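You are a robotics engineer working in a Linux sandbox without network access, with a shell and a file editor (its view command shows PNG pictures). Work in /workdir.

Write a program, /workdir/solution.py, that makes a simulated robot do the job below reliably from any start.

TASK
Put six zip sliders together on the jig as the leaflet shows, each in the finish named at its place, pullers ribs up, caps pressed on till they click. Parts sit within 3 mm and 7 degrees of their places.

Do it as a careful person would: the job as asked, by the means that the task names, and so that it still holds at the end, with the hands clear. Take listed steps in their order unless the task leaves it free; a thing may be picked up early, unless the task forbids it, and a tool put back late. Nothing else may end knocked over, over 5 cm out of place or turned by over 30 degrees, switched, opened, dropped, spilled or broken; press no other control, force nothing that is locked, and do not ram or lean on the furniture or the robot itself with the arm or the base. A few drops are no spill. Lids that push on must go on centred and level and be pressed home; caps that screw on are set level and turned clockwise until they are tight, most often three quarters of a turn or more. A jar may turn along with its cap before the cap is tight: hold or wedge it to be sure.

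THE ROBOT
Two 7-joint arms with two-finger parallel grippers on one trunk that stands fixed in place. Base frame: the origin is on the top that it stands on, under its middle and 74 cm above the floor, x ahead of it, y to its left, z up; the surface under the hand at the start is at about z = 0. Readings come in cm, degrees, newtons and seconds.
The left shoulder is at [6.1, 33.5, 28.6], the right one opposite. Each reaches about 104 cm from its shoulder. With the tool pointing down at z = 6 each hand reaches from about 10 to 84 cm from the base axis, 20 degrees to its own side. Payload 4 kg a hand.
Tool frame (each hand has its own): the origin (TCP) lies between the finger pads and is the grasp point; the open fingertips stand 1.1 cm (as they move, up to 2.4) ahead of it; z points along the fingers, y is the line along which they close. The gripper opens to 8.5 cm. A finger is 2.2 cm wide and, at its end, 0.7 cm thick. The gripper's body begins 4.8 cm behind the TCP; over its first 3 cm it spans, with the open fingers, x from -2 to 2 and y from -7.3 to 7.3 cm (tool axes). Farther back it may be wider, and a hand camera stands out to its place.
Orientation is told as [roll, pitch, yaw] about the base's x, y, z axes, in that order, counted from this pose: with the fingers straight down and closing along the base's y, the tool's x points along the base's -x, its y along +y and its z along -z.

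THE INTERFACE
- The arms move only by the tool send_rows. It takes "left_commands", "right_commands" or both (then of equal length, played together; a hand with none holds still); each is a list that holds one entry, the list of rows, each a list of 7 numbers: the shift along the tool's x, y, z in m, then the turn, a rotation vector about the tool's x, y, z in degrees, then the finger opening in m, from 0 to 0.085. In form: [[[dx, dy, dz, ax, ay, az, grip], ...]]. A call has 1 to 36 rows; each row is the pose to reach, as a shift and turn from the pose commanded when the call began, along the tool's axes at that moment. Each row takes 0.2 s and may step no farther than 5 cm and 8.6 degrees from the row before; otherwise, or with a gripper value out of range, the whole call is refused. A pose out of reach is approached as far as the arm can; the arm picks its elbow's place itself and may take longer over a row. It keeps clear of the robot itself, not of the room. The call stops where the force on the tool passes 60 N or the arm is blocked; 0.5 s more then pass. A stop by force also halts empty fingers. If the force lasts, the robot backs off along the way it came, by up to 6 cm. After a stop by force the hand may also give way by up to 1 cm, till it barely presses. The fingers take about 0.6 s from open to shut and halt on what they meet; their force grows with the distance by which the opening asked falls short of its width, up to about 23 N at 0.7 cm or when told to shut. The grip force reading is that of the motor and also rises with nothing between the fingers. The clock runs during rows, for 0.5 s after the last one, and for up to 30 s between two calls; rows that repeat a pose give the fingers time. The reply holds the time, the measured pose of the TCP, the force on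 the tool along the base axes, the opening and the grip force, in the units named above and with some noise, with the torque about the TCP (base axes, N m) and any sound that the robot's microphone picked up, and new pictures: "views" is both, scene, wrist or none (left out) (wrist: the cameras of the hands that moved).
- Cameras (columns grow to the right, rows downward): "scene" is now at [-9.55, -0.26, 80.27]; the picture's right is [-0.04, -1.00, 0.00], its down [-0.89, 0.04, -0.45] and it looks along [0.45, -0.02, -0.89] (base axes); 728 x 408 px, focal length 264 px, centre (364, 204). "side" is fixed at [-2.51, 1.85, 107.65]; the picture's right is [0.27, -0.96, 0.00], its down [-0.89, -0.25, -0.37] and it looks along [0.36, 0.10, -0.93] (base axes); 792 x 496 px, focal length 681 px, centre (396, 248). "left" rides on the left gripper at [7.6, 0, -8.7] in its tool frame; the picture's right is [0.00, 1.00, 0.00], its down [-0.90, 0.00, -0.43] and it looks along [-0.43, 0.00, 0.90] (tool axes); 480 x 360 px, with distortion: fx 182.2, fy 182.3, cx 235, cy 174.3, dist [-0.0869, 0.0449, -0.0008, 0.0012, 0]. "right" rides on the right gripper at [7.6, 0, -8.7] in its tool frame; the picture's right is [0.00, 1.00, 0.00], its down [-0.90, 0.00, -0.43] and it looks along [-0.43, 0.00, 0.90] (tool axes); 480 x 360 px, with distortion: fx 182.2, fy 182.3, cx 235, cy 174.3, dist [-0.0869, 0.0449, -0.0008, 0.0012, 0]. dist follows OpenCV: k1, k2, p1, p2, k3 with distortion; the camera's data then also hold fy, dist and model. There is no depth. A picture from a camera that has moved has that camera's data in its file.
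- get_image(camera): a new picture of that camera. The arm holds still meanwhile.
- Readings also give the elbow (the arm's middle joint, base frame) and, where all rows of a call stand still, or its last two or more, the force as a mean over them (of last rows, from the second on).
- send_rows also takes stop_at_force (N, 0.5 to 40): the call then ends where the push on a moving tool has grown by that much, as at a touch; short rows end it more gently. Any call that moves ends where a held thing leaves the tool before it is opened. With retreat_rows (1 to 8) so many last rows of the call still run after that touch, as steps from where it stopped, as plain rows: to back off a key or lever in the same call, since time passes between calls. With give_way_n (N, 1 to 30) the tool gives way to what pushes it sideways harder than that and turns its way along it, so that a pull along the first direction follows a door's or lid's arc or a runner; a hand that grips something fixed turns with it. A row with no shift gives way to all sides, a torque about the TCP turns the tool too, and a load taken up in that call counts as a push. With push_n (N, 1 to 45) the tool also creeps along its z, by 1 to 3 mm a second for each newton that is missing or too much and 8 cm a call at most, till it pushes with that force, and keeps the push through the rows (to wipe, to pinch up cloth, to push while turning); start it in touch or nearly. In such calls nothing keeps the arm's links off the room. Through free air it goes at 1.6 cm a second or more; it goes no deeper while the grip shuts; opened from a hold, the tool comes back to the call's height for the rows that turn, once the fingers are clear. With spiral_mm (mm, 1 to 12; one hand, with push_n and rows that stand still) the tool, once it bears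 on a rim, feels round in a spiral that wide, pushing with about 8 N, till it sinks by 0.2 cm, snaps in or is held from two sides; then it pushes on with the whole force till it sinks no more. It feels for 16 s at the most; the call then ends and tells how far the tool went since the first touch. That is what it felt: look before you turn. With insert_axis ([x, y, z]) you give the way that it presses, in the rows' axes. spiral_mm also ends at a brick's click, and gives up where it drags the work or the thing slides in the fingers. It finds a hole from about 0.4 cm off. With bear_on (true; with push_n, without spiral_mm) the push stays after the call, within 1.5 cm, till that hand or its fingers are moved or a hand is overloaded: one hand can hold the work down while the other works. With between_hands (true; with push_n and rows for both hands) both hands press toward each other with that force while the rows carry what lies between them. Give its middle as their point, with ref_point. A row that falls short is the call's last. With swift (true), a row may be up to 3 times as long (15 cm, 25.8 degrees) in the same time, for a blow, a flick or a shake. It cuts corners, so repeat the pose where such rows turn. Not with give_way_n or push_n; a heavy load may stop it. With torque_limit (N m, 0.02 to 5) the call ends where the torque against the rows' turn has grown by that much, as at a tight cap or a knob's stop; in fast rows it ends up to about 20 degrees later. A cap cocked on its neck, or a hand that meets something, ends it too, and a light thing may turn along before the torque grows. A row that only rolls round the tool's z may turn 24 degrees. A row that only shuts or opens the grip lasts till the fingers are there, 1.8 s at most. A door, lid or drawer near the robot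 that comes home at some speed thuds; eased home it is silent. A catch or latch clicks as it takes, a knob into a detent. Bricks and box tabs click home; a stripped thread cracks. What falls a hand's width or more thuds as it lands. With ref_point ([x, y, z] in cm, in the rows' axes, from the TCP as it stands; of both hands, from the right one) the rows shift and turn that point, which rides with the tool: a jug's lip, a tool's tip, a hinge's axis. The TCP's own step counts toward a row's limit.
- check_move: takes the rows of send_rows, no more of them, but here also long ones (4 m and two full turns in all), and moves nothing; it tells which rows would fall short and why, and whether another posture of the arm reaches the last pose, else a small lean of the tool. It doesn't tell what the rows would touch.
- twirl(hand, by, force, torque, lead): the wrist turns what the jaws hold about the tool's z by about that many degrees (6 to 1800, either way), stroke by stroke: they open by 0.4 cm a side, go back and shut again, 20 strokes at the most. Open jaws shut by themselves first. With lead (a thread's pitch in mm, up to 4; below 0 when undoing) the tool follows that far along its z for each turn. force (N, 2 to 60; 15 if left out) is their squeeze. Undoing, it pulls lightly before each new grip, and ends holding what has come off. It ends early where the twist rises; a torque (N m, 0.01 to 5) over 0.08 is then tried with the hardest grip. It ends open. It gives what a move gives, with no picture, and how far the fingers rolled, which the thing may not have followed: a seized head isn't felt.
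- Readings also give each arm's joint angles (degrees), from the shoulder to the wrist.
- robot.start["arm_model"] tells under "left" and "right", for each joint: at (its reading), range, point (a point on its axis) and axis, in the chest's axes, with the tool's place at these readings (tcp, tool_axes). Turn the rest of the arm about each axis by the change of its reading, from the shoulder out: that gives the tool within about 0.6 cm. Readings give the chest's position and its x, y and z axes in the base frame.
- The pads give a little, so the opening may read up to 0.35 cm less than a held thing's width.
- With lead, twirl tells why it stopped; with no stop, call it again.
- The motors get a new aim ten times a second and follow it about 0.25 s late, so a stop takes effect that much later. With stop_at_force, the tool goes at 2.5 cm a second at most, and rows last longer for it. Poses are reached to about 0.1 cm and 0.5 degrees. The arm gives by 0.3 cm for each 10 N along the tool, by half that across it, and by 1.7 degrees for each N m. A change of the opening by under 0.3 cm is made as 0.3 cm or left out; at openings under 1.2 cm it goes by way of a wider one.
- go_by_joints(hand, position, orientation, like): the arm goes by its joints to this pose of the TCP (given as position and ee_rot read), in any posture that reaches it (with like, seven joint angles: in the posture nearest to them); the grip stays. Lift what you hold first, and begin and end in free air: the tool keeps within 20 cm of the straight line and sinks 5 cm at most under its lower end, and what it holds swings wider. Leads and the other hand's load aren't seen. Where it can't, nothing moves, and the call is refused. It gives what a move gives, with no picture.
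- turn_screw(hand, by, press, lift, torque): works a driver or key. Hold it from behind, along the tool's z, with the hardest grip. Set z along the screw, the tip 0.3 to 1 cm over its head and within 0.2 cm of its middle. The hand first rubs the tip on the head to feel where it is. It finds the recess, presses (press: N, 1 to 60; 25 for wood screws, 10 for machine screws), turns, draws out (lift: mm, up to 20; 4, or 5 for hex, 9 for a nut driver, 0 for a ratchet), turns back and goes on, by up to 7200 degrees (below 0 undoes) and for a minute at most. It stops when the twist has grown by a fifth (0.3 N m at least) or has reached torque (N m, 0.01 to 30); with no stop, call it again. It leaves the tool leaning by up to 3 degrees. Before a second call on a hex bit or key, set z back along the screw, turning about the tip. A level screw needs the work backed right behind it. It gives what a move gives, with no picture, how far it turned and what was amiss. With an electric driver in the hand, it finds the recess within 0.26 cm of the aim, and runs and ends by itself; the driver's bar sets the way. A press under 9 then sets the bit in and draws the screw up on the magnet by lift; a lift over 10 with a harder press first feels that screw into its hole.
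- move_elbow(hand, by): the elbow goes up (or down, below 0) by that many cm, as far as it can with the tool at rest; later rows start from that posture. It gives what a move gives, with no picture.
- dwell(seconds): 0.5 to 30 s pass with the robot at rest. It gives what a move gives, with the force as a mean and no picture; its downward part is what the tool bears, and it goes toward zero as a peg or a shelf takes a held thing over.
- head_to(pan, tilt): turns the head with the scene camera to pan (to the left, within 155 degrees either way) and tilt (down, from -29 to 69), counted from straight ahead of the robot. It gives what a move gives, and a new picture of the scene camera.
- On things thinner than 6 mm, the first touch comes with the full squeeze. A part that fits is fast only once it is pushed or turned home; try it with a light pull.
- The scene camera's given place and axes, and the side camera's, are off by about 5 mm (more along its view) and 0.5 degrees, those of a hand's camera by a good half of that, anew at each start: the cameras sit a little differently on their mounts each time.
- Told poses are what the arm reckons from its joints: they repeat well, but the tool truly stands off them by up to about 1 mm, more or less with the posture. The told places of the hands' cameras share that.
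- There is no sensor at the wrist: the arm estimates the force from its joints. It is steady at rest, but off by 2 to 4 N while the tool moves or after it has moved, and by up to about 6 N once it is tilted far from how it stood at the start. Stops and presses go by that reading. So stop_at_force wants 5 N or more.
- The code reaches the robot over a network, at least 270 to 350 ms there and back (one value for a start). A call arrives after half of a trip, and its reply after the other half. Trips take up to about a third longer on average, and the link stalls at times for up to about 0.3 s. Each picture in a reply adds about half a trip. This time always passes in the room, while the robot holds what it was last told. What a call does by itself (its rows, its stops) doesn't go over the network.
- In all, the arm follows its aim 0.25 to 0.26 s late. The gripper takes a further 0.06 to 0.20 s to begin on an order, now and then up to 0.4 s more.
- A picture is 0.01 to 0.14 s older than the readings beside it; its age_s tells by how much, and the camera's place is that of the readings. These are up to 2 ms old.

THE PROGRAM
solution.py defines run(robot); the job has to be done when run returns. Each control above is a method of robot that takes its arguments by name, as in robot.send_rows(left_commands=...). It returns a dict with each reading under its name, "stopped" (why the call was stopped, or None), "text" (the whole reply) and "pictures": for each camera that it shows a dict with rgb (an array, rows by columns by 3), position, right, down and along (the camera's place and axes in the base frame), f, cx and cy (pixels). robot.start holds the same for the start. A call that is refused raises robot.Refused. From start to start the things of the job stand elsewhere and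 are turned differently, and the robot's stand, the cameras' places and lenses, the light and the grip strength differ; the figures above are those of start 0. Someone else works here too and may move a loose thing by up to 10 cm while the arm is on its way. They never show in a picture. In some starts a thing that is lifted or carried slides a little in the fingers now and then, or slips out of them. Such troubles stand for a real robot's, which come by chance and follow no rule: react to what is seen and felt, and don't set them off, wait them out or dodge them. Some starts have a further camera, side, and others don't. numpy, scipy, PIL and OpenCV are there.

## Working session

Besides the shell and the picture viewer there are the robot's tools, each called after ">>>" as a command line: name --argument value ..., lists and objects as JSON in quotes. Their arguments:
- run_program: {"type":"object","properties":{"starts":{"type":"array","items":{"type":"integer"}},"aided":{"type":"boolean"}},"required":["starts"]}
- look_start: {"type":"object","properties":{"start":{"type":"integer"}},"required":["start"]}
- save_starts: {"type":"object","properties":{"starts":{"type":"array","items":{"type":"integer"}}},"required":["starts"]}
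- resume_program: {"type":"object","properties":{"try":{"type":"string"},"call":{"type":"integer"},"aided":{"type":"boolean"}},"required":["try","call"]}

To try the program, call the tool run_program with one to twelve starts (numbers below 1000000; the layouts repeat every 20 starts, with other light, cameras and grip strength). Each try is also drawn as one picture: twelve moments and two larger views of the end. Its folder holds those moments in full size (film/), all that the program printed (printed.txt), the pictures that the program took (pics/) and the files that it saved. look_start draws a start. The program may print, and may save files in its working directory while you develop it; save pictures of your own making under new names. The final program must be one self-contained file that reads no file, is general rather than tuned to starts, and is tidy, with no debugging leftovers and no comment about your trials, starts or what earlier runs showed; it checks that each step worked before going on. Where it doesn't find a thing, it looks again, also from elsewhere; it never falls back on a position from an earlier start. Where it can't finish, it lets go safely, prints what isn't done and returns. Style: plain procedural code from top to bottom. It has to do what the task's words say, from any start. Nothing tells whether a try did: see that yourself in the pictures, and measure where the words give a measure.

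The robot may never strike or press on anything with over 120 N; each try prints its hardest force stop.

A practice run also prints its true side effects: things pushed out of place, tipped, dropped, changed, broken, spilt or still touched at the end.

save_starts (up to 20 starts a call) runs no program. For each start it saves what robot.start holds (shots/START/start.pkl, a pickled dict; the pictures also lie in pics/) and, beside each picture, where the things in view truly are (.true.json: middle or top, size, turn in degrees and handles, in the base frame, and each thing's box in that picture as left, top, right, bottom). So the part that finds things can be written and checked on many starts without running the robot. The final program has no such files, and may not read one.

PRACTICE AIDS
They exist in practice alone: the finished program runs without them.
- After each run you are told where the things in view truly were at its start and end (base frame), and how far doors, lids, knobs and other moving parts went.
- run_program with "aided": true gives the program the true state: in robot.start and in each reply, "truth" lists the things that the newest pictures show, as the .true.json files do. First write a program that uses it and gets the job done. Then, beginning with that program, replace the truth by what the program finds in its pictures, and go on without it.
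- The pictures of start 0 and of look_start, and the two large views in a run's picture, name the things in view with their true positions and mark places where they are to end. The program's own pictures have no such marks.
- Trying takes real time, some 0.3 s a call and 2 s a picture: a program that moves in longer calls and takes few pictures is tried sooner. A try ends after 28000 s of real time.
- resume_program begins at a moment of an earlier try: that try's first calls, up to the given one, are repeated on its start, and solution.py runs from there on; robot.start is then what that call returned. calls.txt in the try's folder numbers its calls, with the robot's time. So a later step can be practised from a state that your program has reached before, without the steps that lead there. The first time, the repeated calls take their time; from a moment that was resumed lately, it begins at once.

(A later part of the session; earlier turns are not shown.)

```bash
cd /workdir && cat src/d_parts.py src/e_move.py
```

```text
# ---------------------------------------------------------------- finding the loose parts

PAD = 100
SEARCH_RADIUS = {"body": 2.1, "puller": 3.2, "cap": 1.6}
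SURE_SCORE = {"body": 3.6, "puller": 5.2, "cap": 1.65}
STEADY_LIES = {"body": [turn(x=by) @ turn(z=nose) for by, nose in ((0, 0), (90, -6.8), (-90, 6.8), (151, 0), (180, 0), (209, 0))],
               "puller": [np.eye(3)], "cap": [turn(x=by) for by in (0, 90, -90, 180)]}
COMPASS = np.array([turn(z=way)[:2, 0] for way in range(0, 360, 45)])
LEANS = [turn(*(by * way)) for by in (17, 33) for way in COMPASS]
LEANING_LIES = {"body": LEANS, "cap": LEANS + [turn(x=by) for by in (-120, -60, 60, 120)],
                "puller": [turn(y=by) for by in (-20, -10, 10, 20)] + [turn(x=by) for by in (-30, 30)]}


def cells_of(job, points):
    """The cells of the height maps, a millimetre each, under these points."""
    cells = ((undo(job.board, points)[..., :2] + (30, 70)) * 10).astype(int)
    return np.clip(cells[..., 0], 0, 699), np.clip(cells[..., 1], 0, 1399)


def middle_of(part):
    return apply(part.pose, SHAPES[part.kind].middle)


def heap(job, ground, blocks):
    """A height map with these blocks added."""
    height = ground.copy()
    for block in sorted(blocks, key=lambda block: block[:, 2].max()):
        cv2.fillConvexPoly(height, cv2.convexHull(np.column_stack(cells_of(job, block)[::-1]).astype(np.int32)), block[:, 2].max())
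    return np.maximum(height, ground)


def height_map(job, parts):
    """The ground with the holders and these parts on it."""
    return heap(job, job.ground, [apply(job.jig, block) for block in JIG.blocks[1:]]
                + [apply(part.pose, block) for part in parts for block in SHAPES[part.kind].blocks])


def note_supports(job):
    """Notes the ground (the table, the board, the rack and the plate) and all that a loose part can rest on."""
    slabs = [(job.board, BOARD, BOARD_TOP), (job.jig, PLATE, PLATE_TOP)] + [(job.board, rail, RAIL_TOP) for rail in RAILS]
    job.ground = heap(job, np.zeros((700, 1400)), [apply(pose, box_corners(np.add(sides[:2], (0.05, -0.05)), np.add(sides[2:], (0.05, -0.05)), [top - PLATE_TOP]))
                                                   for pose, sides, top in slabs])
    job.rest = cv2.erode(height_map(job, [part for part in job.parts if part.seated]), np.ones((3, 3)))


def note_jig(job, pose):
    """Notes that the jig has slid to a new pose, with all that is on its holders."""
    change, job.jig = pose @ np.linalg.inv(job.jig), pose
    print("JIG MOVED", np.round(undo(job.board, pose[:3, 3]), 2), round(heading(pose[:, 0]), 1))  #dev
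    for place in job.places:
        place.holder, place.hand = change @ place.holder, None
        for part in place.parts.values():
            part.pose = change @ part.pose
    note_supports(job)


def cover(job, place, but=None):
    """A test of which lines of sight near a place run into the ground, the jig or another known part."""
    others = [(SHAPES[part.kind], part.pose) for part in job.parts if part is not but and apart(middle_of(part), place) < 6]

    def hides(rays):
        hidden = rays[..., 2] < job.ground[cells_of(job, rays)] - 0.2
        for shape, pose in others + [(JIG, job.jig)]:
            hidden[:, 2:] |= inside(shape, undo(pose, rays[:, 2:]))
        return hidden.any(1)
    return hides


def corner_strength(view, points, seen):
    """How strong the picture's edges are in their weakest direction, around these points of a level grid."""
    colour = np.log(cv2.GaussianBlur(sample(view.rgb, project(view, points)), (0, 0), 0.6) + np.float32(20))
    du, dv = gradients(colour - 0.5 * colour.mean(2, keepdims=True))
    damping = seen[..., None] / np.sqrt(np.sqrt((du ** 2 + dv ** 2).sum(2, keepdims=True)) + 0.03)
    uu, vv, uv = (cv2.GaussianBlur((a * b * damping ** 2).sum(2), (0, 0), 3.0) for a, b in ((du, du), (dv, dv), (du, dv)))
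    return (uu + vv) / 2 - np.hypot((uu - vv) / 2, uv)


def find_spots(job, views):
    """Places where a loose part may lie, each with its strength, the strongest first."""
    points = apply(job.board, grid(np.arange(-22, 28, 0.2), np.arange(-62, 62, 0.2), 1.3 - PLATE_TOP))
    on_jig = [box_corners((-2.5, 3.8), (y - 1.3, y + 1.3), (0, 1.6)) for y in HOLDER_YS] + [box_corners((PLATE[0], -7.4), PLATE[2:], [0])]
    on_jig += [box_corners((PLATE[1] - 0.3, PLATE[1]), (side * 16.7, side * PLATE[3]), (-1, 0)) for side in (-1, 1)]
    leaflet = [box_corners((18.6, 45), (-23, 23), (-PLATE_TOP, -PLATE_TOP + 0.1)),
               np.vstack([box_corners([18.6], (-22, 22), [-PLATE_TOP]), box_corners([32], (-22, 22), (-PLATE_TOP, 23))])]
    known = [apply(job.jig, block) for block in on_jig] + [apply(job.board, block) for block in leaflet]
    total, weight = np.zeros((2, *points.shape[:2]))
    for view in views:
        mask, sight = view.free.copy(), view.pose[:3, 3] - points
        for block in known:
            if (undo(view.pose, block)[:, 2] > 0.5).any():
                paint(view, mask, block, 0)
        seen = cv2.erode(sample(mask, project(view, points)), np.ones((5, 5))) > 0.9
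        share = (sight[..., 2] / np.linalg.norm(sight, axis=-1)) ** 4
        total = total + share * corner_strength(view, points, seen)
        weight = weight + share * cv2.GaussianBlur(seen.astype(float), (0, 0), 3.0)
    strength = total / np.maximum(weight, 0.3)
    strength = cv2.GaussianBlur(strength - ndimage.percentile_filter(strength, 30, (71, 1)), (0, 0), 3.5)
    peaks = (strength == ndimage.maximum_filter(strength, 7)) & (strength > 0.003) & (points[..., 0] > 9)
    for shoulder in job.shoulder.values():
        peaks &= apart(np.moveaxis(points, -1, 0), shoulder) > 6.5
    return sorted(zip(strength[peaks], points[peaks]), key=lambda spot: -spot[0])


def edge_maps(view):
    """For twelve directions, how good an edge (0 to 1) lies at or beside each pixel."""
    maps = []
    uu, vv, uv = ((a * b).sum(2) for a, b in ((view.du, view.du), (view.dv, view.dv), (view.du, view.dv)))
    for way in np.radians(np.arange(0, 180, 15)).tolist():
        across = np.maximum((uu + vv) / 2 + (uu - vv) / 2 * math.cos(2 * way) + uv * math.sin(2 * way), 0)
        strength = np.maximum(np.sqrt(across) - 1.2 * np.sqrt(np.maximum(uu + vv - across, 0)), 0)
        maps.append(cv2.GaussianBlur(strength / (strength + 1.5 * float(view.grain)), (0, 0), 0.8))
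    return np.pad(np.where(view.free > 0, maps, 0.25) - 0.25, ((0, 0), (PAD, PAD), (PAD, PAD))).astype(np.float32)


def search(job, kind, place, views, lies, leaning=False):
    """Lays a part on the ground around a place, in each lie and at each yaw; gives the poses that suit best first."""
    shape = SHAPES[kind]
    steps = np.arange(-1, 1.001, 0.16 / SEARCH_RADIUS[kind]) * SEARCH_RADIUS[kind]
    spots = (grid(steps, steps, 0.0) + (place[0], place[1], 0)).reshape(-1, 3)
    rows, columns = cells_of(job, spots)
    for view in views:
        if not hasattr(view, "edges"):
            view.edges = edge_maps(view)
    found = []
    for lie, yaw in product(lies, np.arange(0, 180 if kind == "cap" else 360, 6 if kind == "puller" else 10)):
        axes = turn(z=yaw) @ lie
        arms = (shape.points - shape.middle) @ axes.T
        under = arms[(shape.points[:, 2] < 0.01) | (arms[:, 2] < arms[:, 2].min() + 0.1)][::2]
        reach = np.round(10 * under @ job.board[:3, :3]).astype(int)
        ground = job.rest.take((rows * 1400 + columns)[:, None] + reach[:, 0] * 1400 + reach[:, 1], mode="clip")
        spots[:, 2] = (ground - under[:, 2]).max(1)
        touches = ground - under[:, 2] > spots[:, 2:] - 0.25
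        steady = (touches.astype(np.float32) @ (under[:, :2] @ COMPASS.T > -0.3).astype(np.float32)).all(1)
        if leaning:
            steady &= np.where(touches, ground, 0).max(1) > np.where(touches, ground, 9).min(1) + 0.2
        if not steady.any():
            continue
        centres = spots[steady]
        centre, score = centres[np.argmin(np.linalg.norm(centres[:, :2] - place[:2], axis=1))], 0.0
        for view in views:
            sight = in_sight(shape, frame(centre - axes @ shape.middle, axes), view, nothing, anywhere=True)
            _, height, width = view.edges.shape
            origins = np.round(np.clip(project(view, centres), -20, (width - 2 * PAD + 20, height - 2 * PAD + 20)) + PAD)
            offsets = np.round(project(view, centre + arms[sight.seen]) - project(view, centre))
            ways = np.round(heading(sight.normals.T) / 15) % 12
            index = (origins @ (1, width)).astype(int)[:, None] + (offsets @ (1, width) + ways * width * height).astype(int)
            score = score + view.edges.take(index, mode="clip") @ (sight.weights * np.where(sight.outline, 1.0, 0.6))
        found.append((score.max(), frame(centres[score.argmax()] - axes @ shape.middle, axes)))
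    return [pose for _, pose in sorted(found, key=lambda pair: -pair[0])]


def near_a_step(job, kind, pose):
    shape = SHAPES[kind]
    return np.ptp(job.rest[cells_of(job, apply(pose, shape.middle + 1.3 * (shape.points - shape.middle)))]) > 0.2


def borne(job, kind, pose):
    """Whether the ground touches a part all round its middle."""
    points = apply(pose, SHAPES[kind].points)
    gaps = points[:, 2] - job.rest[cells_of(job, points)]
    arms = points[gaps < 0.22] - apply(pose, SHAPES[kind].middle)
    return (arms[:, :2] @ COMPASS.T > -0.35).any(0).all()


def hollow_shade(pose, views):
    """How much darker (0 to 1) the pictures are where a cap in this pose would show its hollow."""
    cap, shades = SHAPES["cap"], []
    hollow = box_corners(np.arange(-0.7, 0.71, 0.1), (-0.12, 0, 0.12), (0.15, 0.28))
    skin = box_corners(np.arange(-0.8, 0.81, 0.1), (-0.2, 0, 0.2), (0.3, 0.5, 0.7))
    for view in views:
        toward = unit(undo(pose, view.pose[:3, 3]) - cap.middle) * np.arange(0.05, 1.3, 0.05)[:, None]
        bare = hollow[~inside(cap, hollow[:, None] + toward).any(1)]
        walled = skin[inside(cap, skin[:, None] + toward).sum(1) > 1]
        if len(bare) > 5 and len(walled) > 5:
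            dark, light = (np.median(sample(view.image, project(view, apply(pose, points)))[:, 0]) + 5 for points in (bare, walled))
            shades.append(1 - dark / light)
    return np.clip(np.mean(shades), 0, 1) if shades else 0.0


def settle(job, kind, pose, views, but=None):
    """Fits a part that lies about so: in the nearest steady lie, or leaning where there is something to lean on."""
    shape = SHAPES[kind]
    middle = apply(pose, shape.middle)
    hides = cover(job, middle, but)
    fits = []
    if near_a_step(job, kind, pose):
        fits.append(fit(shape, pose, views, (0.5, 0.5, 0.3, 8, 8, 8), hides, floor=lambda points: job.rest[cells_of(job, points)]))
        fits[0].flat, pose = False, fits[0].pose
        fits[0].score -= (0.16 if borne(job, kind, pose) else 0.3) * abs(fits[0].score)
        middle = apply(pose, shape.middle)
    lie = min(STEADY_LIES[kind], key=lambda lie: angle_between(lie[2], pose[2, :3]))
    if not fits or angle_between(lie[2], pose[2, :3]) < 14:
        axes = turn(z=heading((pose[:3, :3] @ lie.T)[:, 0])) @ lie
        pose = frame(middle - axes @ shape.middle, axes)
        points = apply(pose, shape.middle + 0.85 * (shape.points - shape.middle))
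        pose[2, 3] += job.rest[cells_of(job, points)].max() - apply(pose, shape.points)[:, 2].min()
        fits.append(fit(shape, pose, views, (0.5, 0.5, 0.02, 0.001, 0.001, 8), hides))
        fits[-1].flat = lie is STEADY_LIES[kind][0]
    found = max(fits, key=lambda found: found.score)
    tilt = angle_between(found.pose[:3, 2], (0, 0, 1))
    if kind == "cap" and tilt > 55:
        found.score *= 0.92 + 0.7 * hollow_shade(found.pose, views)
    found.kind, found.score = kind, found.score / len(views) * (1.0 if tilt < 55 else 0.96 if tilt < 125 else 0.85)
    return found


def finish_of(found, views):
    """A part's finish, by how yellow and how bright it looks."""
    shape = SHAPES[found.kind]
    cells = shape.low + (np.argwhere(shape.filled[::3, ::3, ::3]) * 3 + 0.5) * CELL
    points = apply(found.pose, shape.middle + 0.75 * (cells - shape.middle))
    looks = []
    for view in views:
        pixels = project(view, points)
        pixels = pixels[sample(view.free, pixels) > 0.9]
        if len(pixels) > 10:
            colours = np.log(sample(view.rgb, pixels) + 4.0)
            looks.append((np.median(colours[:, 0] - colours[:, 2]),
                          np.percentile(colours.mean(1), 30) - np.log(np.median(view.image[view.free > 0, 0]) + 4.0)))
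    yellow, bright = np.mean(looks, axis=0) if looks else (0, 0)
    found.colour = yellow, bright  #dev
    return "gold" if yellow > 0.62 else "silver" if bright > -0.42 else "black"


def rated(found, views):
    """Notes a fit's finish, and how sure it is that a part is there: from 1 on there is little doubt."""
    found.finish = finish_of(found, views)
    found.trust = min(found.score / SURE_SCORE[found.kind] / (0.65 if found.finish == "black" else 1), (np.mean(found.shares) - 0.25) / 0.14)
    return found


def overlaps(job, found, but):
    shape = SHAPES[found.kind]
    core = apply(found.pose, shape.middle + 0.7 * (shape.points - shape.middle))
    for part in job.parts:
        if part is not but and apart(middle_of(part), core[0]) < 7:
            other = SHAPES[part.kind]
            if (np.abs(undo(part.pose, core) - other.middle) < 0.42 * other.size).all(1).mean() > 0.25:
                return True
    return False


def seat_of(place, kind):
    """Where a part belongs: by the holder for a body, by the body for the others."""
    if kind == "body":
        return place.holder @ frame(SEAT[kind])
    body = place.parts["body"].pose
    x, y, _ = undo(place.holder, apply(body, np.subtract(SEAT["cap"], SEAT["body"])))
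    if kind == "cap":
        return frame(apply(place.holder, (x, y, SEAT["cap"][2])), body[:3, :3])
    return place.holder @ frame((x, y, 0), turn(z=heading((4.9, -y)))) @ frame(np.subtract(SEAT[kind], (SEAT["cap"][0], 0, 0)))


def fit_at_seat(job, place, kind, views, but):
    """The best fit for a part at or near its seat."""
    seat = seat_of(place, kind)
    hides = cover(job, seat[:3, 3], but)
    if kind == "body":
        starts, slack = [(x, 0, 0) for x in (0, -0.4, -0.8, -1.3, -1.8, -2.3)], (0.3, 0.2, 0.001, 0.001, 0.001, 3)
    else:
        starts, slack = [(0, 0, 0), (0, 0, 0.5), (0.35, 0, 0.4), (-0.35, 0, 0.4), (0, 0.4, 0.3), (0, -0.4, 0.3)], (0.3, 0.3, 0.2, 2, 3, 5)
    found = max((fit(SHAPES[kind], seat @ frame(start), views, slack, hides) for start in starts), key=lambda found: found.score)
    found.kind, found.score, found.flat = kind, found.score / len(views), angle_between(found.pose[:3, 2], (0, 0, 1)) < 8
    log_seat(job, place, found)  #dev
    return rated(found, views)


def identify(job, spot, views, kinds, but=None):
    """The part that best explains what the views show around a spot; None if none does."""
    def fits_for(kind, lies, count, leaning=False):
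        poses = search(job, kind, spot, views, lies, leaning)[:count]
        return [rated(settle(job, kind, pose, views, but), views) for pose in poses]

    def best_of(fits):
        return max((found for found in fits if found.trust > 0.6 and not overlaps(job, found, but)), key=lambda found: found.score, default=None)

    if len(views) < 2:
        return None
    fits = [found for kind in kinds for found in fits_for(kind, STEADY_LIES[kind][:1], 4)]
    fits += [fit_at_seat(job, place, kind, views, but) for place in job.places for kind in kinds
             if len(place.parts) == KINDS.index(kind) and apart(seat_of(place, kind)[:3, 3], spot) < 2.5]
    best = best_of(fits)
    if best and best.flat and np.mean(best.shares) > 0.56:
        kinds = [best.kind] if best.kind == "cap" or (best.kind == "body" and near_a_step(job, "body", best.pose)) else []
    for kind in kinds:
        fits += [found for lie in STEADY_LIES[kind][1:] for found in fits_for(kind, [lie], 2)]
        fits += fits_for(kind, LEANING_LIES[kind], 8, True)
    return best_of(fits)


# ---------------------------------------------------------------- moving the arms

CLEAR_HEIGHT = 5.2
HAND_BALLS = np.array([(0, 0, z, 4.6) for z in (-9.5, -14, -19, -25, -31)] + [(7.6, 0, -9.5, 2.8), (6, 0, -13.5, 2.8)]
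                      + [(x, side * y, z, radius) for side in (-1, 1)
                         for x, y, z, radius in ((0, 1.5, 0, 1.6), (0, 4.2, -2, 1.6), (0, 5.2, -5.5, 2.1), (4, 2, -17.5, 4))])


def hand_at(position, yaw, pitch=0.0):
    """A tool pose: fingers down, turned by yaw, with the camera's side raised by pitch."""
    return frame(position, turn(z=yaw) @ turn(y=pitch) @ DOWN)


def tool_pose(job, hand):
    axes = Rotation.from_euler("xyz", job.now[hand + "_ee_rot"], degrees=True).as_matrix() @ DOWN
    return frame(job.now[hand + "_position"], axes)


def yaw_and_lean(pose):
    axis = np.cross([0, 0, -1], pose[:3, 2])
    lean = unit(axis) * angle_between(pose[:3, 2], (0, 0, -1))
    return heading((turn(*-lean) @ pose[:3, :3] @ DOWN)[:, 0]), lean


def wrist_rolls(job, hand, poses):
    """How far the wrist is rolled from the middle of its range at each pose."""
    x, z = poses[:, :3, 0], poses[:, :3, 2]
    out = poses[:, :3, 3] - 31 * z - job.shoulder[hand]
    return wrap(heading((x + z * x[:, 2:] / (1 - z[:, 2:])).T) - heading(out.T))


def room(job, hand, poses):
    """Least clearance at each pose: from the robot's own columns, the leaflet and the ends of the arm's reach."""
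    centres, radii = apply_all(poses, HAND_BALLS[:, :3]), HAND_BALLS[:, 3]
    reach = np.linalg.norm(poses[:, :3, 3] - 31 * poses[:, :3, 2] - job.shoulder[hand], axis=1)
    gaps = [reach - 25.0, 71.5 - reach, 30 + np.sign(job.shoulder[hand][1]) * poses[:, 1, 3]]
    for (x, y, _), radius in [(shoulder, 5.5) for shoulder in job.shoulder.values()] + [((0, 0, 0), 8.0)]:
        gaps.append((np.hypot(centres[..., 0] - x, centres[..., 1] - y) - radii - radius).min(1))
    if job.board is not None:
        x, y, z = np.moveaxis(undo(job.board, centres), -1, 0)
        gaps.append((np.maximum.reduce([0.858 * (19.1 - x) + 0.513 * (z + 1.2), np.abs(y) - 21.5, z - 25.5]) - radii).min(1))
    return np.min(gaps, axis=0)


def strain(job, hand, poses):
    """How awkward each pose is for an arm: about 0 if easy, over 100 if it can't be done."""
    rolls, gaps = np.abs(wrist_rolls(job, hand, poses)), room(job, hand, poses)
    leans = np.degrees(np.arccos(np.clip(-poses[:, 2, 2], -1, 1)))
    return (leans / 12 + (rolls / 100) ** 3 + np.maximum(2.5 - gaps, 0)
            + 100 * (gaps < 0.5) + 100 * (rolls > 140))


def path(job, hand, goals, step=4.5):
    """Poses, one for each row, through the goals; the hand turns the way that its wrist has room for."""
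    at, joints = job.aim[hand], job.now[hand + "_joint angles"]
    felt = job.roll_sign[hand] * (joints[4] + joints[6])
    roll = felt + wrap(wrist_rolls(job, hand, at[None])[0] - felt)
    poses = []
    for goal in goals:
        (yaw, lean), (goal_yaw, goal_lean) = yaw_and_lean(at), yaw_and_lean(goal)
        by, goal_roll = wrap(goal_yaw - yaw), wrist_rolls(job, hand, goal[None])[0]
        if abs(by) > 30:
            by = goal_roll - roll + wrap(by - goal_roll + roll)
        roll += by + wrap(goal_roll - roll - by)
        shift = goal[:3, 3] - at[:3, 3]
        count = math.ceil(max(np.linalg.norm(shift) / step, (abs(by) + np.linalg.norm(goal_lean - lean)) / 7.5) - 1e-3)
        for share in np.linspace(0, 1, max(count, 1) + 1)[1:]:
            axes = turn(*(lean + share * (goal_lean - lean))) @ turn(z=yaw + share * by) @ DOWN
            poses.append(frame(at[:3, 3] + share * shift, axes))
        at = goal
    return poses


def move(job, hand, goals=(), opening=None, hold=0, step=4.5, touching=False, **options):
    """Takes a hand through the goals; gives False if it was stopped on the way.

    A hand that ends up touching nothing is then taken to be where it reads, which corrects its next move.
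    """
    if opening is not None:
        job.opening[hand] = opening
    poses = path(job, hand, goals, step) or [job.aim[hand]]
    poses += poses[-1:] * hold
    while poses:
        now, poses = poses[:22], poses[22:]
        rows = [[*pose[:3, 3] / 100, *Rotation.from_matrix(pose[:3, :3]).as_rotvec(degrees=True), job.opening[hand] / 100]
                for pose in np.linalg.inv(job.aim[hand]) @ np.array(now)]
        extras = {name: value for name, value in options.items() if name != "views" or not poses}
        job.now = job.robot.send_rows(**{hand + "_commands": [np.array(rows).tolist()]}, **extras)
        log_call(job, hand, now[-1])  #dev
        stopped = bool(job.now["stopped"]) or "out of reach" in job.now["text"]
        job.aim[hand] = now[-1] if (poses or touching) and not stopped else tool_pose(job, hand)
        if stopped:
            return False
    return True


def raised(job, hand, pose):
    """The pose, lifted if need be till the fingers and what they hold pass over everything on the table."""
    points = box_corners((-1.1, 1.1), (-2.5, 2.5), [2.4])
    if job.held is not None:
        points = np.vstack([points, apply(np.linalg.inv(job.held.grip), SHAPES[job.held.kind].points)])
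    return shifted(pose, z=max(0.0, CLEAR_HEIGHT - apply(pose, points)[:, 2].min()))


def route(job, hand, goal):
    """Goals that lead up, across and down to a pose, round the robot's columns and the leaflet."""
    first, last = raised(job, hand, job.aim[hand]), raised(job, hand, goal)
    side = np.sign(job.shoulder[hand][1])
    stops = [(x, side * y, z) for z in (8, 16) for x, y in ((36, 26), (34, 12), (30, 0), (40, 38), (28, 12))]
    ways = [[]] + [[frame(stop, end[:3, :3])] for stop in stops for end in (last, first)]
    ways += [[frame(stop, first[:3, :3]), frame(stop, last[:3, :3])] for stop in stops]
    need, gaps = min(0.8, *room(job, hand, np.array([first, last]))) - 0.05, []
    for way in ways:
        gaps.append(room(job, hand, np.array([first] + path(job, hand, [first, *way, last]))).min())
        if gaps[-1] > need:
            break
    return [first, *ways[np.argmax(gaps)], last, goal]


def park(job, hand):
    """Takes a hand out of the other's way; by its joints if it doesn't get there along a line."""
    side = np.sign(job.shoulder[hand][1])
    goal = hand_at((36, side * 48, 28), 180 + side * 20)
    for by_joints in (False, False, True):
        if np.linalg.norm(job.aim[hand][:3, 3] - goal[:3, 3]) < 3:
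            return
        if not by_joints:
            move(job, hand, route(job, hand, goal))
            continue
        move(job, hand, [shifted(job.aim[hand], z=8)])
        with suppress(job.robot.Refused):
            job.now = job.robot.go_by_joints(hand=hand, position=goal[:3, 3].tolist(), orientation=[0, 0, wrap(180 + side * 20)],
                                             like=job.easy_joints.get(hand, job.now[hand + "_joint angles"]))
            log_call(job, hand, goal)  #dev
            job.aim[hand] = tool_pose(job, hand)


def travel(job, hand, goal, opening=None, **options):
    """Takes a hand to a pose in free air, with the other one out of its way."""
    park(job, HANDS[hand == "left"])
    clear = raised(job, hand, job.aim[hand])
    if opening not in (None, job.opening[hand]) and clear[2, 3] > job.aim[hand][2, 3] + 1.0:
        move(job, hand, [clear])
    return move(job, hand, route(job, hand, goal), opening, **options)


def width(job, hand):
    return job.now[hand + "_grip_width"]


def photograph(job, hand, goal=None, opening=None):
    """A view from a pose of the hand, or from where it is."""
    if goal is None or not travel(job, hand, goal, opening, hold=3, views="wrist"):
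        move(job, hand, hold=2, views="wrist")
    log_picture(job, hand)  #dev
    return make_view(job.now["pictures"][hand], tool_pose(job, hand), job.mount[hand], width(job, hand))


def lookouts(job, hand, point, height):
    """Three poses from which the camera sees a point from three sides, and how awkward they are."""
    out = point - job.shoulder[hand]
    across, sets = unit(np.cross((0, 0, 1), out)), []
    for lean, yaw in product((0, 12, 24, 36), range(0, 360, 20)):
        axes = turn(*(across * lean)) @ turn(z=yaw) @ DOWN
        eyes = point + height * np.array([(0.07, -0.33, 1), (0.07, 0.33, 1), (-0.44, 0, 1)]) @ turn(z=yaw).T
        sets.append([raised(job, hand, frame(eye - axes @ CAMERA_AT, axes)) for eye in eyes])
    poses, lens = np.array(sets).reshape(-1, 4, 4), job.lens[hand]
    around = apply_all(np.linalg.inv(poses), point + box_corners((-1.7, 0, 1.7), (-1.7, 0, 1.7), [0]))
    costs = strain(job, hand, poses) + 12 * (sample(lens.free, project(lens, around)) < 0.9).mean(1)
    costs += 0.004 * np.abs(wrist_rolls(job, hand, poses) - wrist_rolls(job, hand, job.aim[hand][None]))
    costs = costs.reshape(-1, 3).mean(1)
    return sets[costs.argmin()], costs.min()


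def survey_poses(job, hand):
    side = np.sign(job.shoulder[hand][1])
    return [hand_at((x, side * y, 20), 180) for x, y in ((42, 38), (21, 38), (21, 13), (42, 13))]


def survey(job):
    """Views of the whole table."""
    return [photograph(job, hand, pose, 8.5) for hand in HANDS for pose in survey_poses(job, hand)]


def follow_jig(job, views):
    """Checks in close views that the jig stands where it did, and finds it anew if not."""
    found = fit_jig(job.jig, views)
    pose = found.pose if np.mean(found.shares) > 0.42 else find_jig(survey(job))
    if pose is not None and np.abs(apply(pose, JIG.blocks[0]) - apply(job.jig, JIG.blocks[0])).max() > 0.35:
        note_jig(job, pose)


def look_at(job, point, hand=None, height=14.5):
    """Three views of a point, by the given hand or else the one that does it best; none if it is out of reach."""
    point = np.array([point[0], point[1], job.rest[cells_of(job, np.array(point))] + 0.8])
    x, y, _ = undo(job.jig, point)
    hand = hand or HANDS[int(y < -15.5 * (x > 7))]
    choices = [(*lookouts(job, side, point, height), side) for side in HANDS]
    poses, cost, hand = min(choices, key=lambda choice: choice[1] + 4 * (choice[2] != hand))
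    poses = [pose for pose in poses if room(job, hand, pose[None])[0] > -1]
    job.look = SimpleNamespace(hand=hand, views=[photograph(job, hand, pose, 8.5) for pose in poses])
    if poses and -8 < x < 5 and abs(y) < 18:
        follow_jig(job, job.look.views)
    return job.look.views
```

```bash
cd /workdir && cat src/f_stock.py src/g_plan.py
```

```text
# ---------------------------------------------------------------- keeping track of the parts

def missing(job):
    """The kinds and finishes of which too few parts are known."""
    finishes = [place.finish for place in job.places]
    return {(kind, finish) for kind in KINDS for finish in finishes
            if sum(part.kind == kind and part.finish == finish for part in job.parts) < finishes.count(finish)}


def from_known_parts(job, spot):
    return min([apart(apply(part.pose, SHAPES[part.kind].points).T, spot).min() for part in job.parts], default=9.0)


def add_part(job, found, hand):
    """Notes a part that was found, unless it is one that has proved false before."""
    if not overlaps(job, found, None) and all(apart(middle_of(found), middle_of(other)) > 0.8 for other in job.false):
        job.parts.append(SimpleNamespace(kind=found.kind, finish=found.finish, pose=found.pose, flat=found.flat, hand=hand,
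                                         seated=False, confirmed=False, failures=0, misses=0))


def examine(job, spots, margin):
    """Looks closely at the spots that no known part explains, till no part is missing; gives the doubtful finds."""
    looked_at, doubts = None, []
    for spot in spots:
        if not missing(job) or job.now["time"] > TIME_ALLOWED:
            break
        if from_known_parts(job, spot) < margin:
            continue
        if looked_at is None or apart(spot, looked_at) > 4.5:
            views, looked_at = look_at(job, spot), spot
        pullers = any(kind == "puller" for kind, _ in missing(job)) and (abs(undo(job.jig, spot)[1]) < 18 or margin < 0.5)
        kinds = KINDS if pullers else ("body", "cap")
        found = identify(job, spot, views, kinds)
        if found and found.trust < 1.6 and apart(middle_of(found), spot) > 0.8:
            found = max(found, identify(job, middle_of(found), views, kinds) or found, key=lambda found: found.score)
        log_found(job, "examine", spot, found)  #dev
        if found and found.trust >= 1:
            add_part(job, found, job.look.hand)
        elif found:
            doubts.append(found)
    return doubts


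def take_stock(job, views, doubts=()):
    """Finds the missing parts, beginning with the plainest spots in these views; doubtful finds are the last resort."""
    spots = find_spots(job, views)
    plain = sorted((spot for strength, spot in spots if strength > 0.012), key=lambda spot: -spot[1])
    doubts = [*doubts, *examine(job, plain, 0.9), *examine(job, [spot for _, spot in spots[:60]], 0.35)]
    for found in sorted(doubts, key=lambda found: -found.trust):
        if (found.kind, found.finish) in missing(job):
            add_part(job, found, None)


def forget(job, part):
    job.parts = [other for other in job.parts if other is not part]


def lose(job, part, spot):
    """Gives up a part's known pose and looks for it: around a spot, then everywhere."""
    forget(job, part)
    print("lost", part.finish, part.kind, np.round(spot, 1).tolist())  #dev
    if not missing(job):
        return
    spots = [(strength * (1.2 - apart(near, spot) / 13), near) for strength, near in find_spots(job, look_at(job, spot, height=23))]
    plain = [near for strength, near in sorted(spots, key=lambda pair: -pair[0]) if strength > 0.005][:10]
    ring = [spot + (x, y, 0) for x, y in [(0, 0), *2.8 * COMPASS]]
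    x, y, _ = undo(job.jig, spot)
    doubts = examine(job, ring + plain if abs(x) < 7 and abs(y) < 18 else plain + ring, 0.0 if abs(x) < 7 and abs(y) < 18 else 0.45)
    if missing(job):
        take_stock(job, survey(job), doubts)


def look_again(job, part, hand=None, views=None):
    """Measures afresh how a loose part lies; gives False if it isn't there any more."""
    views = views or look_at(job, middle_of(part), hand)
    found = identify(job, middle_of(part), views, [part.kind], part)
    log_found(job, "again", middle_of(part), found)  #dev
    if not found or (found.finish != part.finish and found.trust < 1.3):
        lose(job, part, middle_of(part))
        return False
    part.finish, part.pose, part.flat, part.hand, job.fresh = found.finish, found.pose, found.flat, job.look.hand, part
    return True


# ---------------------------------------------------------------- choosing grips

FACES = {"body": [(1, 1.72, box_corners(np.linspace(0.4, 1.65, 6), [0], np.linspace(0.05, 1.05, 6))),
                  (0, 3.4, box_corners([0], np.linspace(-0.65, 0.65, 6), np.linspace(0.05, 1.05, 6)))],
         "cap": [(1, 0.88, box_corners(np.linspace(-0.95, 0.95, 8), [0], np.linspace(0.1, 0.7, 5))),
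                 (0, 2.06, box_corners([0], np.linspace(-0.36, 0.36, 5), np.linspace(0.1, 0.7, 5)))],
         "puller": []}
BODY_BULGE = box_corners((-1.2, -0.8, -0.4, 0.0, 0.2), [0], (0.1, 0.5, 1.0))
TIPPING = {"body": 48, "puller": 40, "cap": 30}


def finger_points(opening, held_width):
    """Points on the hand's lower side, as the fingers go from an opening to a width."""
    points = []
    for gap in np.linspace(held_width + 0.35, opening, 3):
        points.append(box_corners(np.linspace(-1.1, 1.1, 8), gap / 2 + np.array([0.02, 0.4, 0.8]), [tip_depth(gap)]))
    tip, half = tip_depth(opening), opening / 2
    points += [box_corners((-1.1, 1.1), (half, half + 0.8), tip - np.array([0.4, 0.8, 1.3, 2.0, 3.0])),
               box_corners((-0.8, 0, 0.8), [half + 1.1], [tip - 0.7]), box_corners((-0.9, 0, 0.9), [half + 1.7], [tip - 2.0]),
               box_corners((-1.6, 0, 1.6), [half + 3.4], [tip - 3.5]), box_corners((-2.1, 2.1), (1, 3, 5, 7.4), [-4.8]),
               box_corners((-4.0, 4.0), (1, 3), (-7.0, -9.5)), box_corners([9.5], [2.0], (-7.5, -10.0))]
    points = np.vstack(points)
    return np.vstack([points, points * (1, -1, 1)])


def obstacles(job, but):
    """Height maps of all but one part: with a tight margin round each thing, and with a wide one."""
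    height = height_map(job, [part for part in job.parts if part is not but])
    return [cv2.dilate(height, cv2.getStructuringElement(cv2.MORPH_ELLIPSE, (size, size))) for size in (3, 9)]


def headroom(job, height, poses, points):
    points = apply_all(poses, points)
    return (points[..., 2] - height[cells_of(job, points)]).min(1)


def on_pad_corner(point, yaw, pitch, held_width):
    """The tool pose that puts the lower corner of the pads at a point."""
    axes = hand_at((0, 0, 0), yaw, pitch)[:3, :3]
    return frame(point - axes @ (math.copysign(1.1, -pitch), 0, tip_depth(held_width)), axes)


def fitting_grips(kind):
    """Grips (tool poses in the part's frame) that leave room to fit a part on the jig, each with its width and cost."""
    if kind == "body":
        return [(hand_at((1.5, 0, 2.58), yaw), 1.72, 0.0) for yaw in (180, 0)]
    if kind == "cap":
        return [(hand_at((0, 0, 2.61), yaw), 0.88, 0.0) for yaw in (180, 0)]
    return [(hand_at((0, 0, 0.12 + tip_depth(1.7)), yaw), 1.7, 12.0) for yaw in (180, 0)] + [
        (on_pad_corner(np.array([x, 0, -depth]), yaw, pitch, 1.7), 1.7, cost + 0.85 - x)
        for yaw, pitch in ((180, -15), (0, 15)) for x in (0.85, 0.3) for depth, cost in ((0.35, 0.0), (0.2, 2.0), (0.0, 4.0))]


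def carrying_grips(part):
    """Grips across a part's flat faces, at any pitch, each with its width and cost."""
    grips = []
    for (axis, held_width, face), sign in product(FACES[part.kind], (1, -1)):
        closing, up = sign * np.eye(3)[axis], part.pose[2, :3]
        if abs(closing @ up) > 0.7:
            continue
        down = unit(closing * (closing @ up) - up)
        for pitch in range(-40, 41, 10):
            ahead = turn(*(closing * pitch)) @ down
            axes = np.column_stack([np.cross(closing, ahead), closing, ahead])
            for shift, depth in product(np.arange(-1.2, 1.3, 0.3), np.arange(-0.1, 0.8, 0.15)):
                grip = frame(face.mean(0) + axes @ (shift, 0, depth - tip_depth(held_width)), axes)
                covered = [(np.abs(x) < 1.05) & (z < tip_depth(held_width) - 0.05)
                           for x, _, z in (undo(grip, face).T, undo(grip, BODY_BULGE).T)]
                if covered[0].mean() > 0.45 and not (part.kind == "body" and axis == 1 and covered[1].any()):
                    grips.append((grip, held_width, 7 * (1 - covered[0].mean()) + 0.4 * abs(shift) + 0.5 * (axis == 0)))
    return grips


def ways_to_take(job, part, grips, maps):
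    """Those of the grips that the fingers have room for, each with a pose, an opening and a cost."""
    ways = []
    for held_width in {grip[1] for grip in grips}:
        group = [grip for grip in grips if grip[1] == held_width]
        aligned = part.pose @ np.array([grip[0] for grip in group])
        for skew in (0,) if part.flat else (0, 12, -12, 24, -24):
            poses = aligned @ frame((0, 0, 2.0), turn(x=skew)) @ frame((0, 0, -2.0))
            costs = []
            openings = held_width + np.array([1.6, 1.1, 0.65])
            for opening, cost in zip(openings, (0.0, 0.7, 2.5)):
                points = finger_points(opening, held_width)
                tight, wide = (np.minimum(headroom(job, height, poses, points), headroom(job, height, poses, points - (0, 0, 1.0)))
                               for height in maps)
                costs.append(cost + 100 * (tight < 0.08) + 3.0 * (wide < 0.05))
            for (grip, _, cost), pose, options in zip(group, poses, np.transpose(costs)):
                if options.min() < 100:
                    ways.append(SimpleNamespace(grip=grip, pose=pose, width=held_width, opening=openings[options.argmin()],
                                                cost=cost + options.min() + abs(skew) / 5))
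    return ways


def in_lane(place, part):
    """Whether a body stands before its holder, or on it, so that it can be slid home."""
    x, y, z = undo(place.holder, part.pose[:3, 3])
    return part.flat and -7.2 < x < -1 and abs(y) < 0.8 and abs(z) < 0.3 and angle_between(part.pose[:3, 0], place.holder[:3, 0]) < 20


def way_to_set_down(job, hand, part, way, place, maps):
    """The best pose in which to let go of a part for a new grip, and its cost."""
    shape = SHAPES[part.kind]
    if part.kind == "puller":
        spots = np.vstack([apply(job.board, [(RACK_X, y, 0) for y in np.arange(-13, 13.1, 2.6)]),
                           apply(job.jig, [(-5.8, y, 0) for y in (-12, -6, 0, 6, 12)])])
    else:
        spots = apply(job.jig, [(LANE_X, y, 0) for y in np.arange(-14, 14.1, 2.8)])
    spot_costs = np.minimum(apart(spots.T, place.holder[:3, 3]) - 5.5, 20) / 6
    if part.kind == "body":
        spot_costs += 4 * (spot_costs > 0.05)
    if part.kind == "puller":
        spot_costs = 5.0 * (np.arange(len(spots)) > 10)
    for other in job.parts:
        if other is not part and not other.seated:
            spot_costs += 100 * (apart(spots.T, middle_of(other)) < 4.2)
    upright = np.degrees(np.arctan2(way.grip[2, 0], -way.grip[2, 2]))
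    pitches = {float(np.clip(upright + np.clip(-upright, -by, by), -30, 65)) for by in (0, 12, 24, 36)} | {np.clip(upright, -30, 55)}
    turns = np.array([hand_at((0, 0, 0), heading(job.jig[:, 0]) + yaw, pitch) for pitch in pitches for yaw in range(0, 360, 30)])
    poses = np.tile(turns, (len(spots), 1, 1))
    body = undo(way.grip, shape.points[::4])
    poses[:, :3, 3] = np.repeat(spots, len(turns), axis=0) - apply_all(poses, undo(way.grip, shape.middle)[None])[:, 0]
    gaps = headroom(job, job.ground, poses, body)
    lifts = np.maximum(0.04 - gaps, 0.08 - headroom(job, maps[1], poses, finger_points(way.width + 1.0, way.width)))
    if part.kind == "puller":
        lifts = np.where(lifts + gaps < 0.5, 0.04 - gaps, lifts)
    poses[:, 2, 3] += lifts
    lying = poses @ np.linalg.inv(way.grip)
    tilts = np.degrees(np.arccos(np.clip(lying[:, 2, 2], -1, 1)))
    yaws = wrap(heading(lying[:, :3, 0].T) - heading(job.jig[:, 0]))
    yaws = np.abs(wrap(2 * yaws) / 2 if part.kind == "cap" else yaws)
    costs = (np.repeat(spot_costs, len(turns)) + strain(job, hand, poses) + 6 * (lifts + gaps) + tilts / 10 + 14 * (tilts > TIPPING[part.kind])
             + yaws / 45 + 3 * (yaws > 10) + 100 * (headroom(job, maps[0], poses, body) < -0.1))
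    return poses[costs.argmin()], costs.min()


def plan_grip(job, part, place, may_fit=True):
    """The best way to take a part: to fit it at its place at once, or else to set it down for a better grip."""
    maps = obstacles(job, part)
    fitting = ways_to_take(job, part, fitting_grips(part.kind), maps)
    may_fit &= in_lane(place, part) if part.kind == "body" else part.flat or part.kind == "puller"
    options = []
    for way in fitting + ways_to_take(job, part, carrying_grips(part), maps):
        way.fits = may_fit and any(way is other for other in fitting)
        options.append(way)
    if not options:
        return None
    poses = np.array([way.pose for way in options])
    best = None
    for hand in HANDS:
        costs = np.maximum(strain(job, hand, poses), strain(job, hand, poses @ frame((0, 0, -3.5))))
        costs += [way.cost + 1.0 * (hand != part.hand) for way in options]
        for index in np.argsort(costs + [6 * (not way.fits) for way in options])[:250]:
            way, cost = options[index], costs[index]
            if cost > (100 if best is None else best.cost - 6 * (not way.fits)):
                continue
            stop, onward = None, 100
            if way.fits:
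                onward = strain(job, hand, (seat_of(place, part.kind) @ way.grip)[None])[0]
            if onward >= 100:
                stop, onward = way_to_set_down(job, hand, part, way, place, maps)
                onward += 6
            if cost + onward < (100 if best is None else best.cost):
                best = SimpleNamespace(**{**vars(way), "hand": hand, "stop": stop, "cost": cost + onward})
    return best
```

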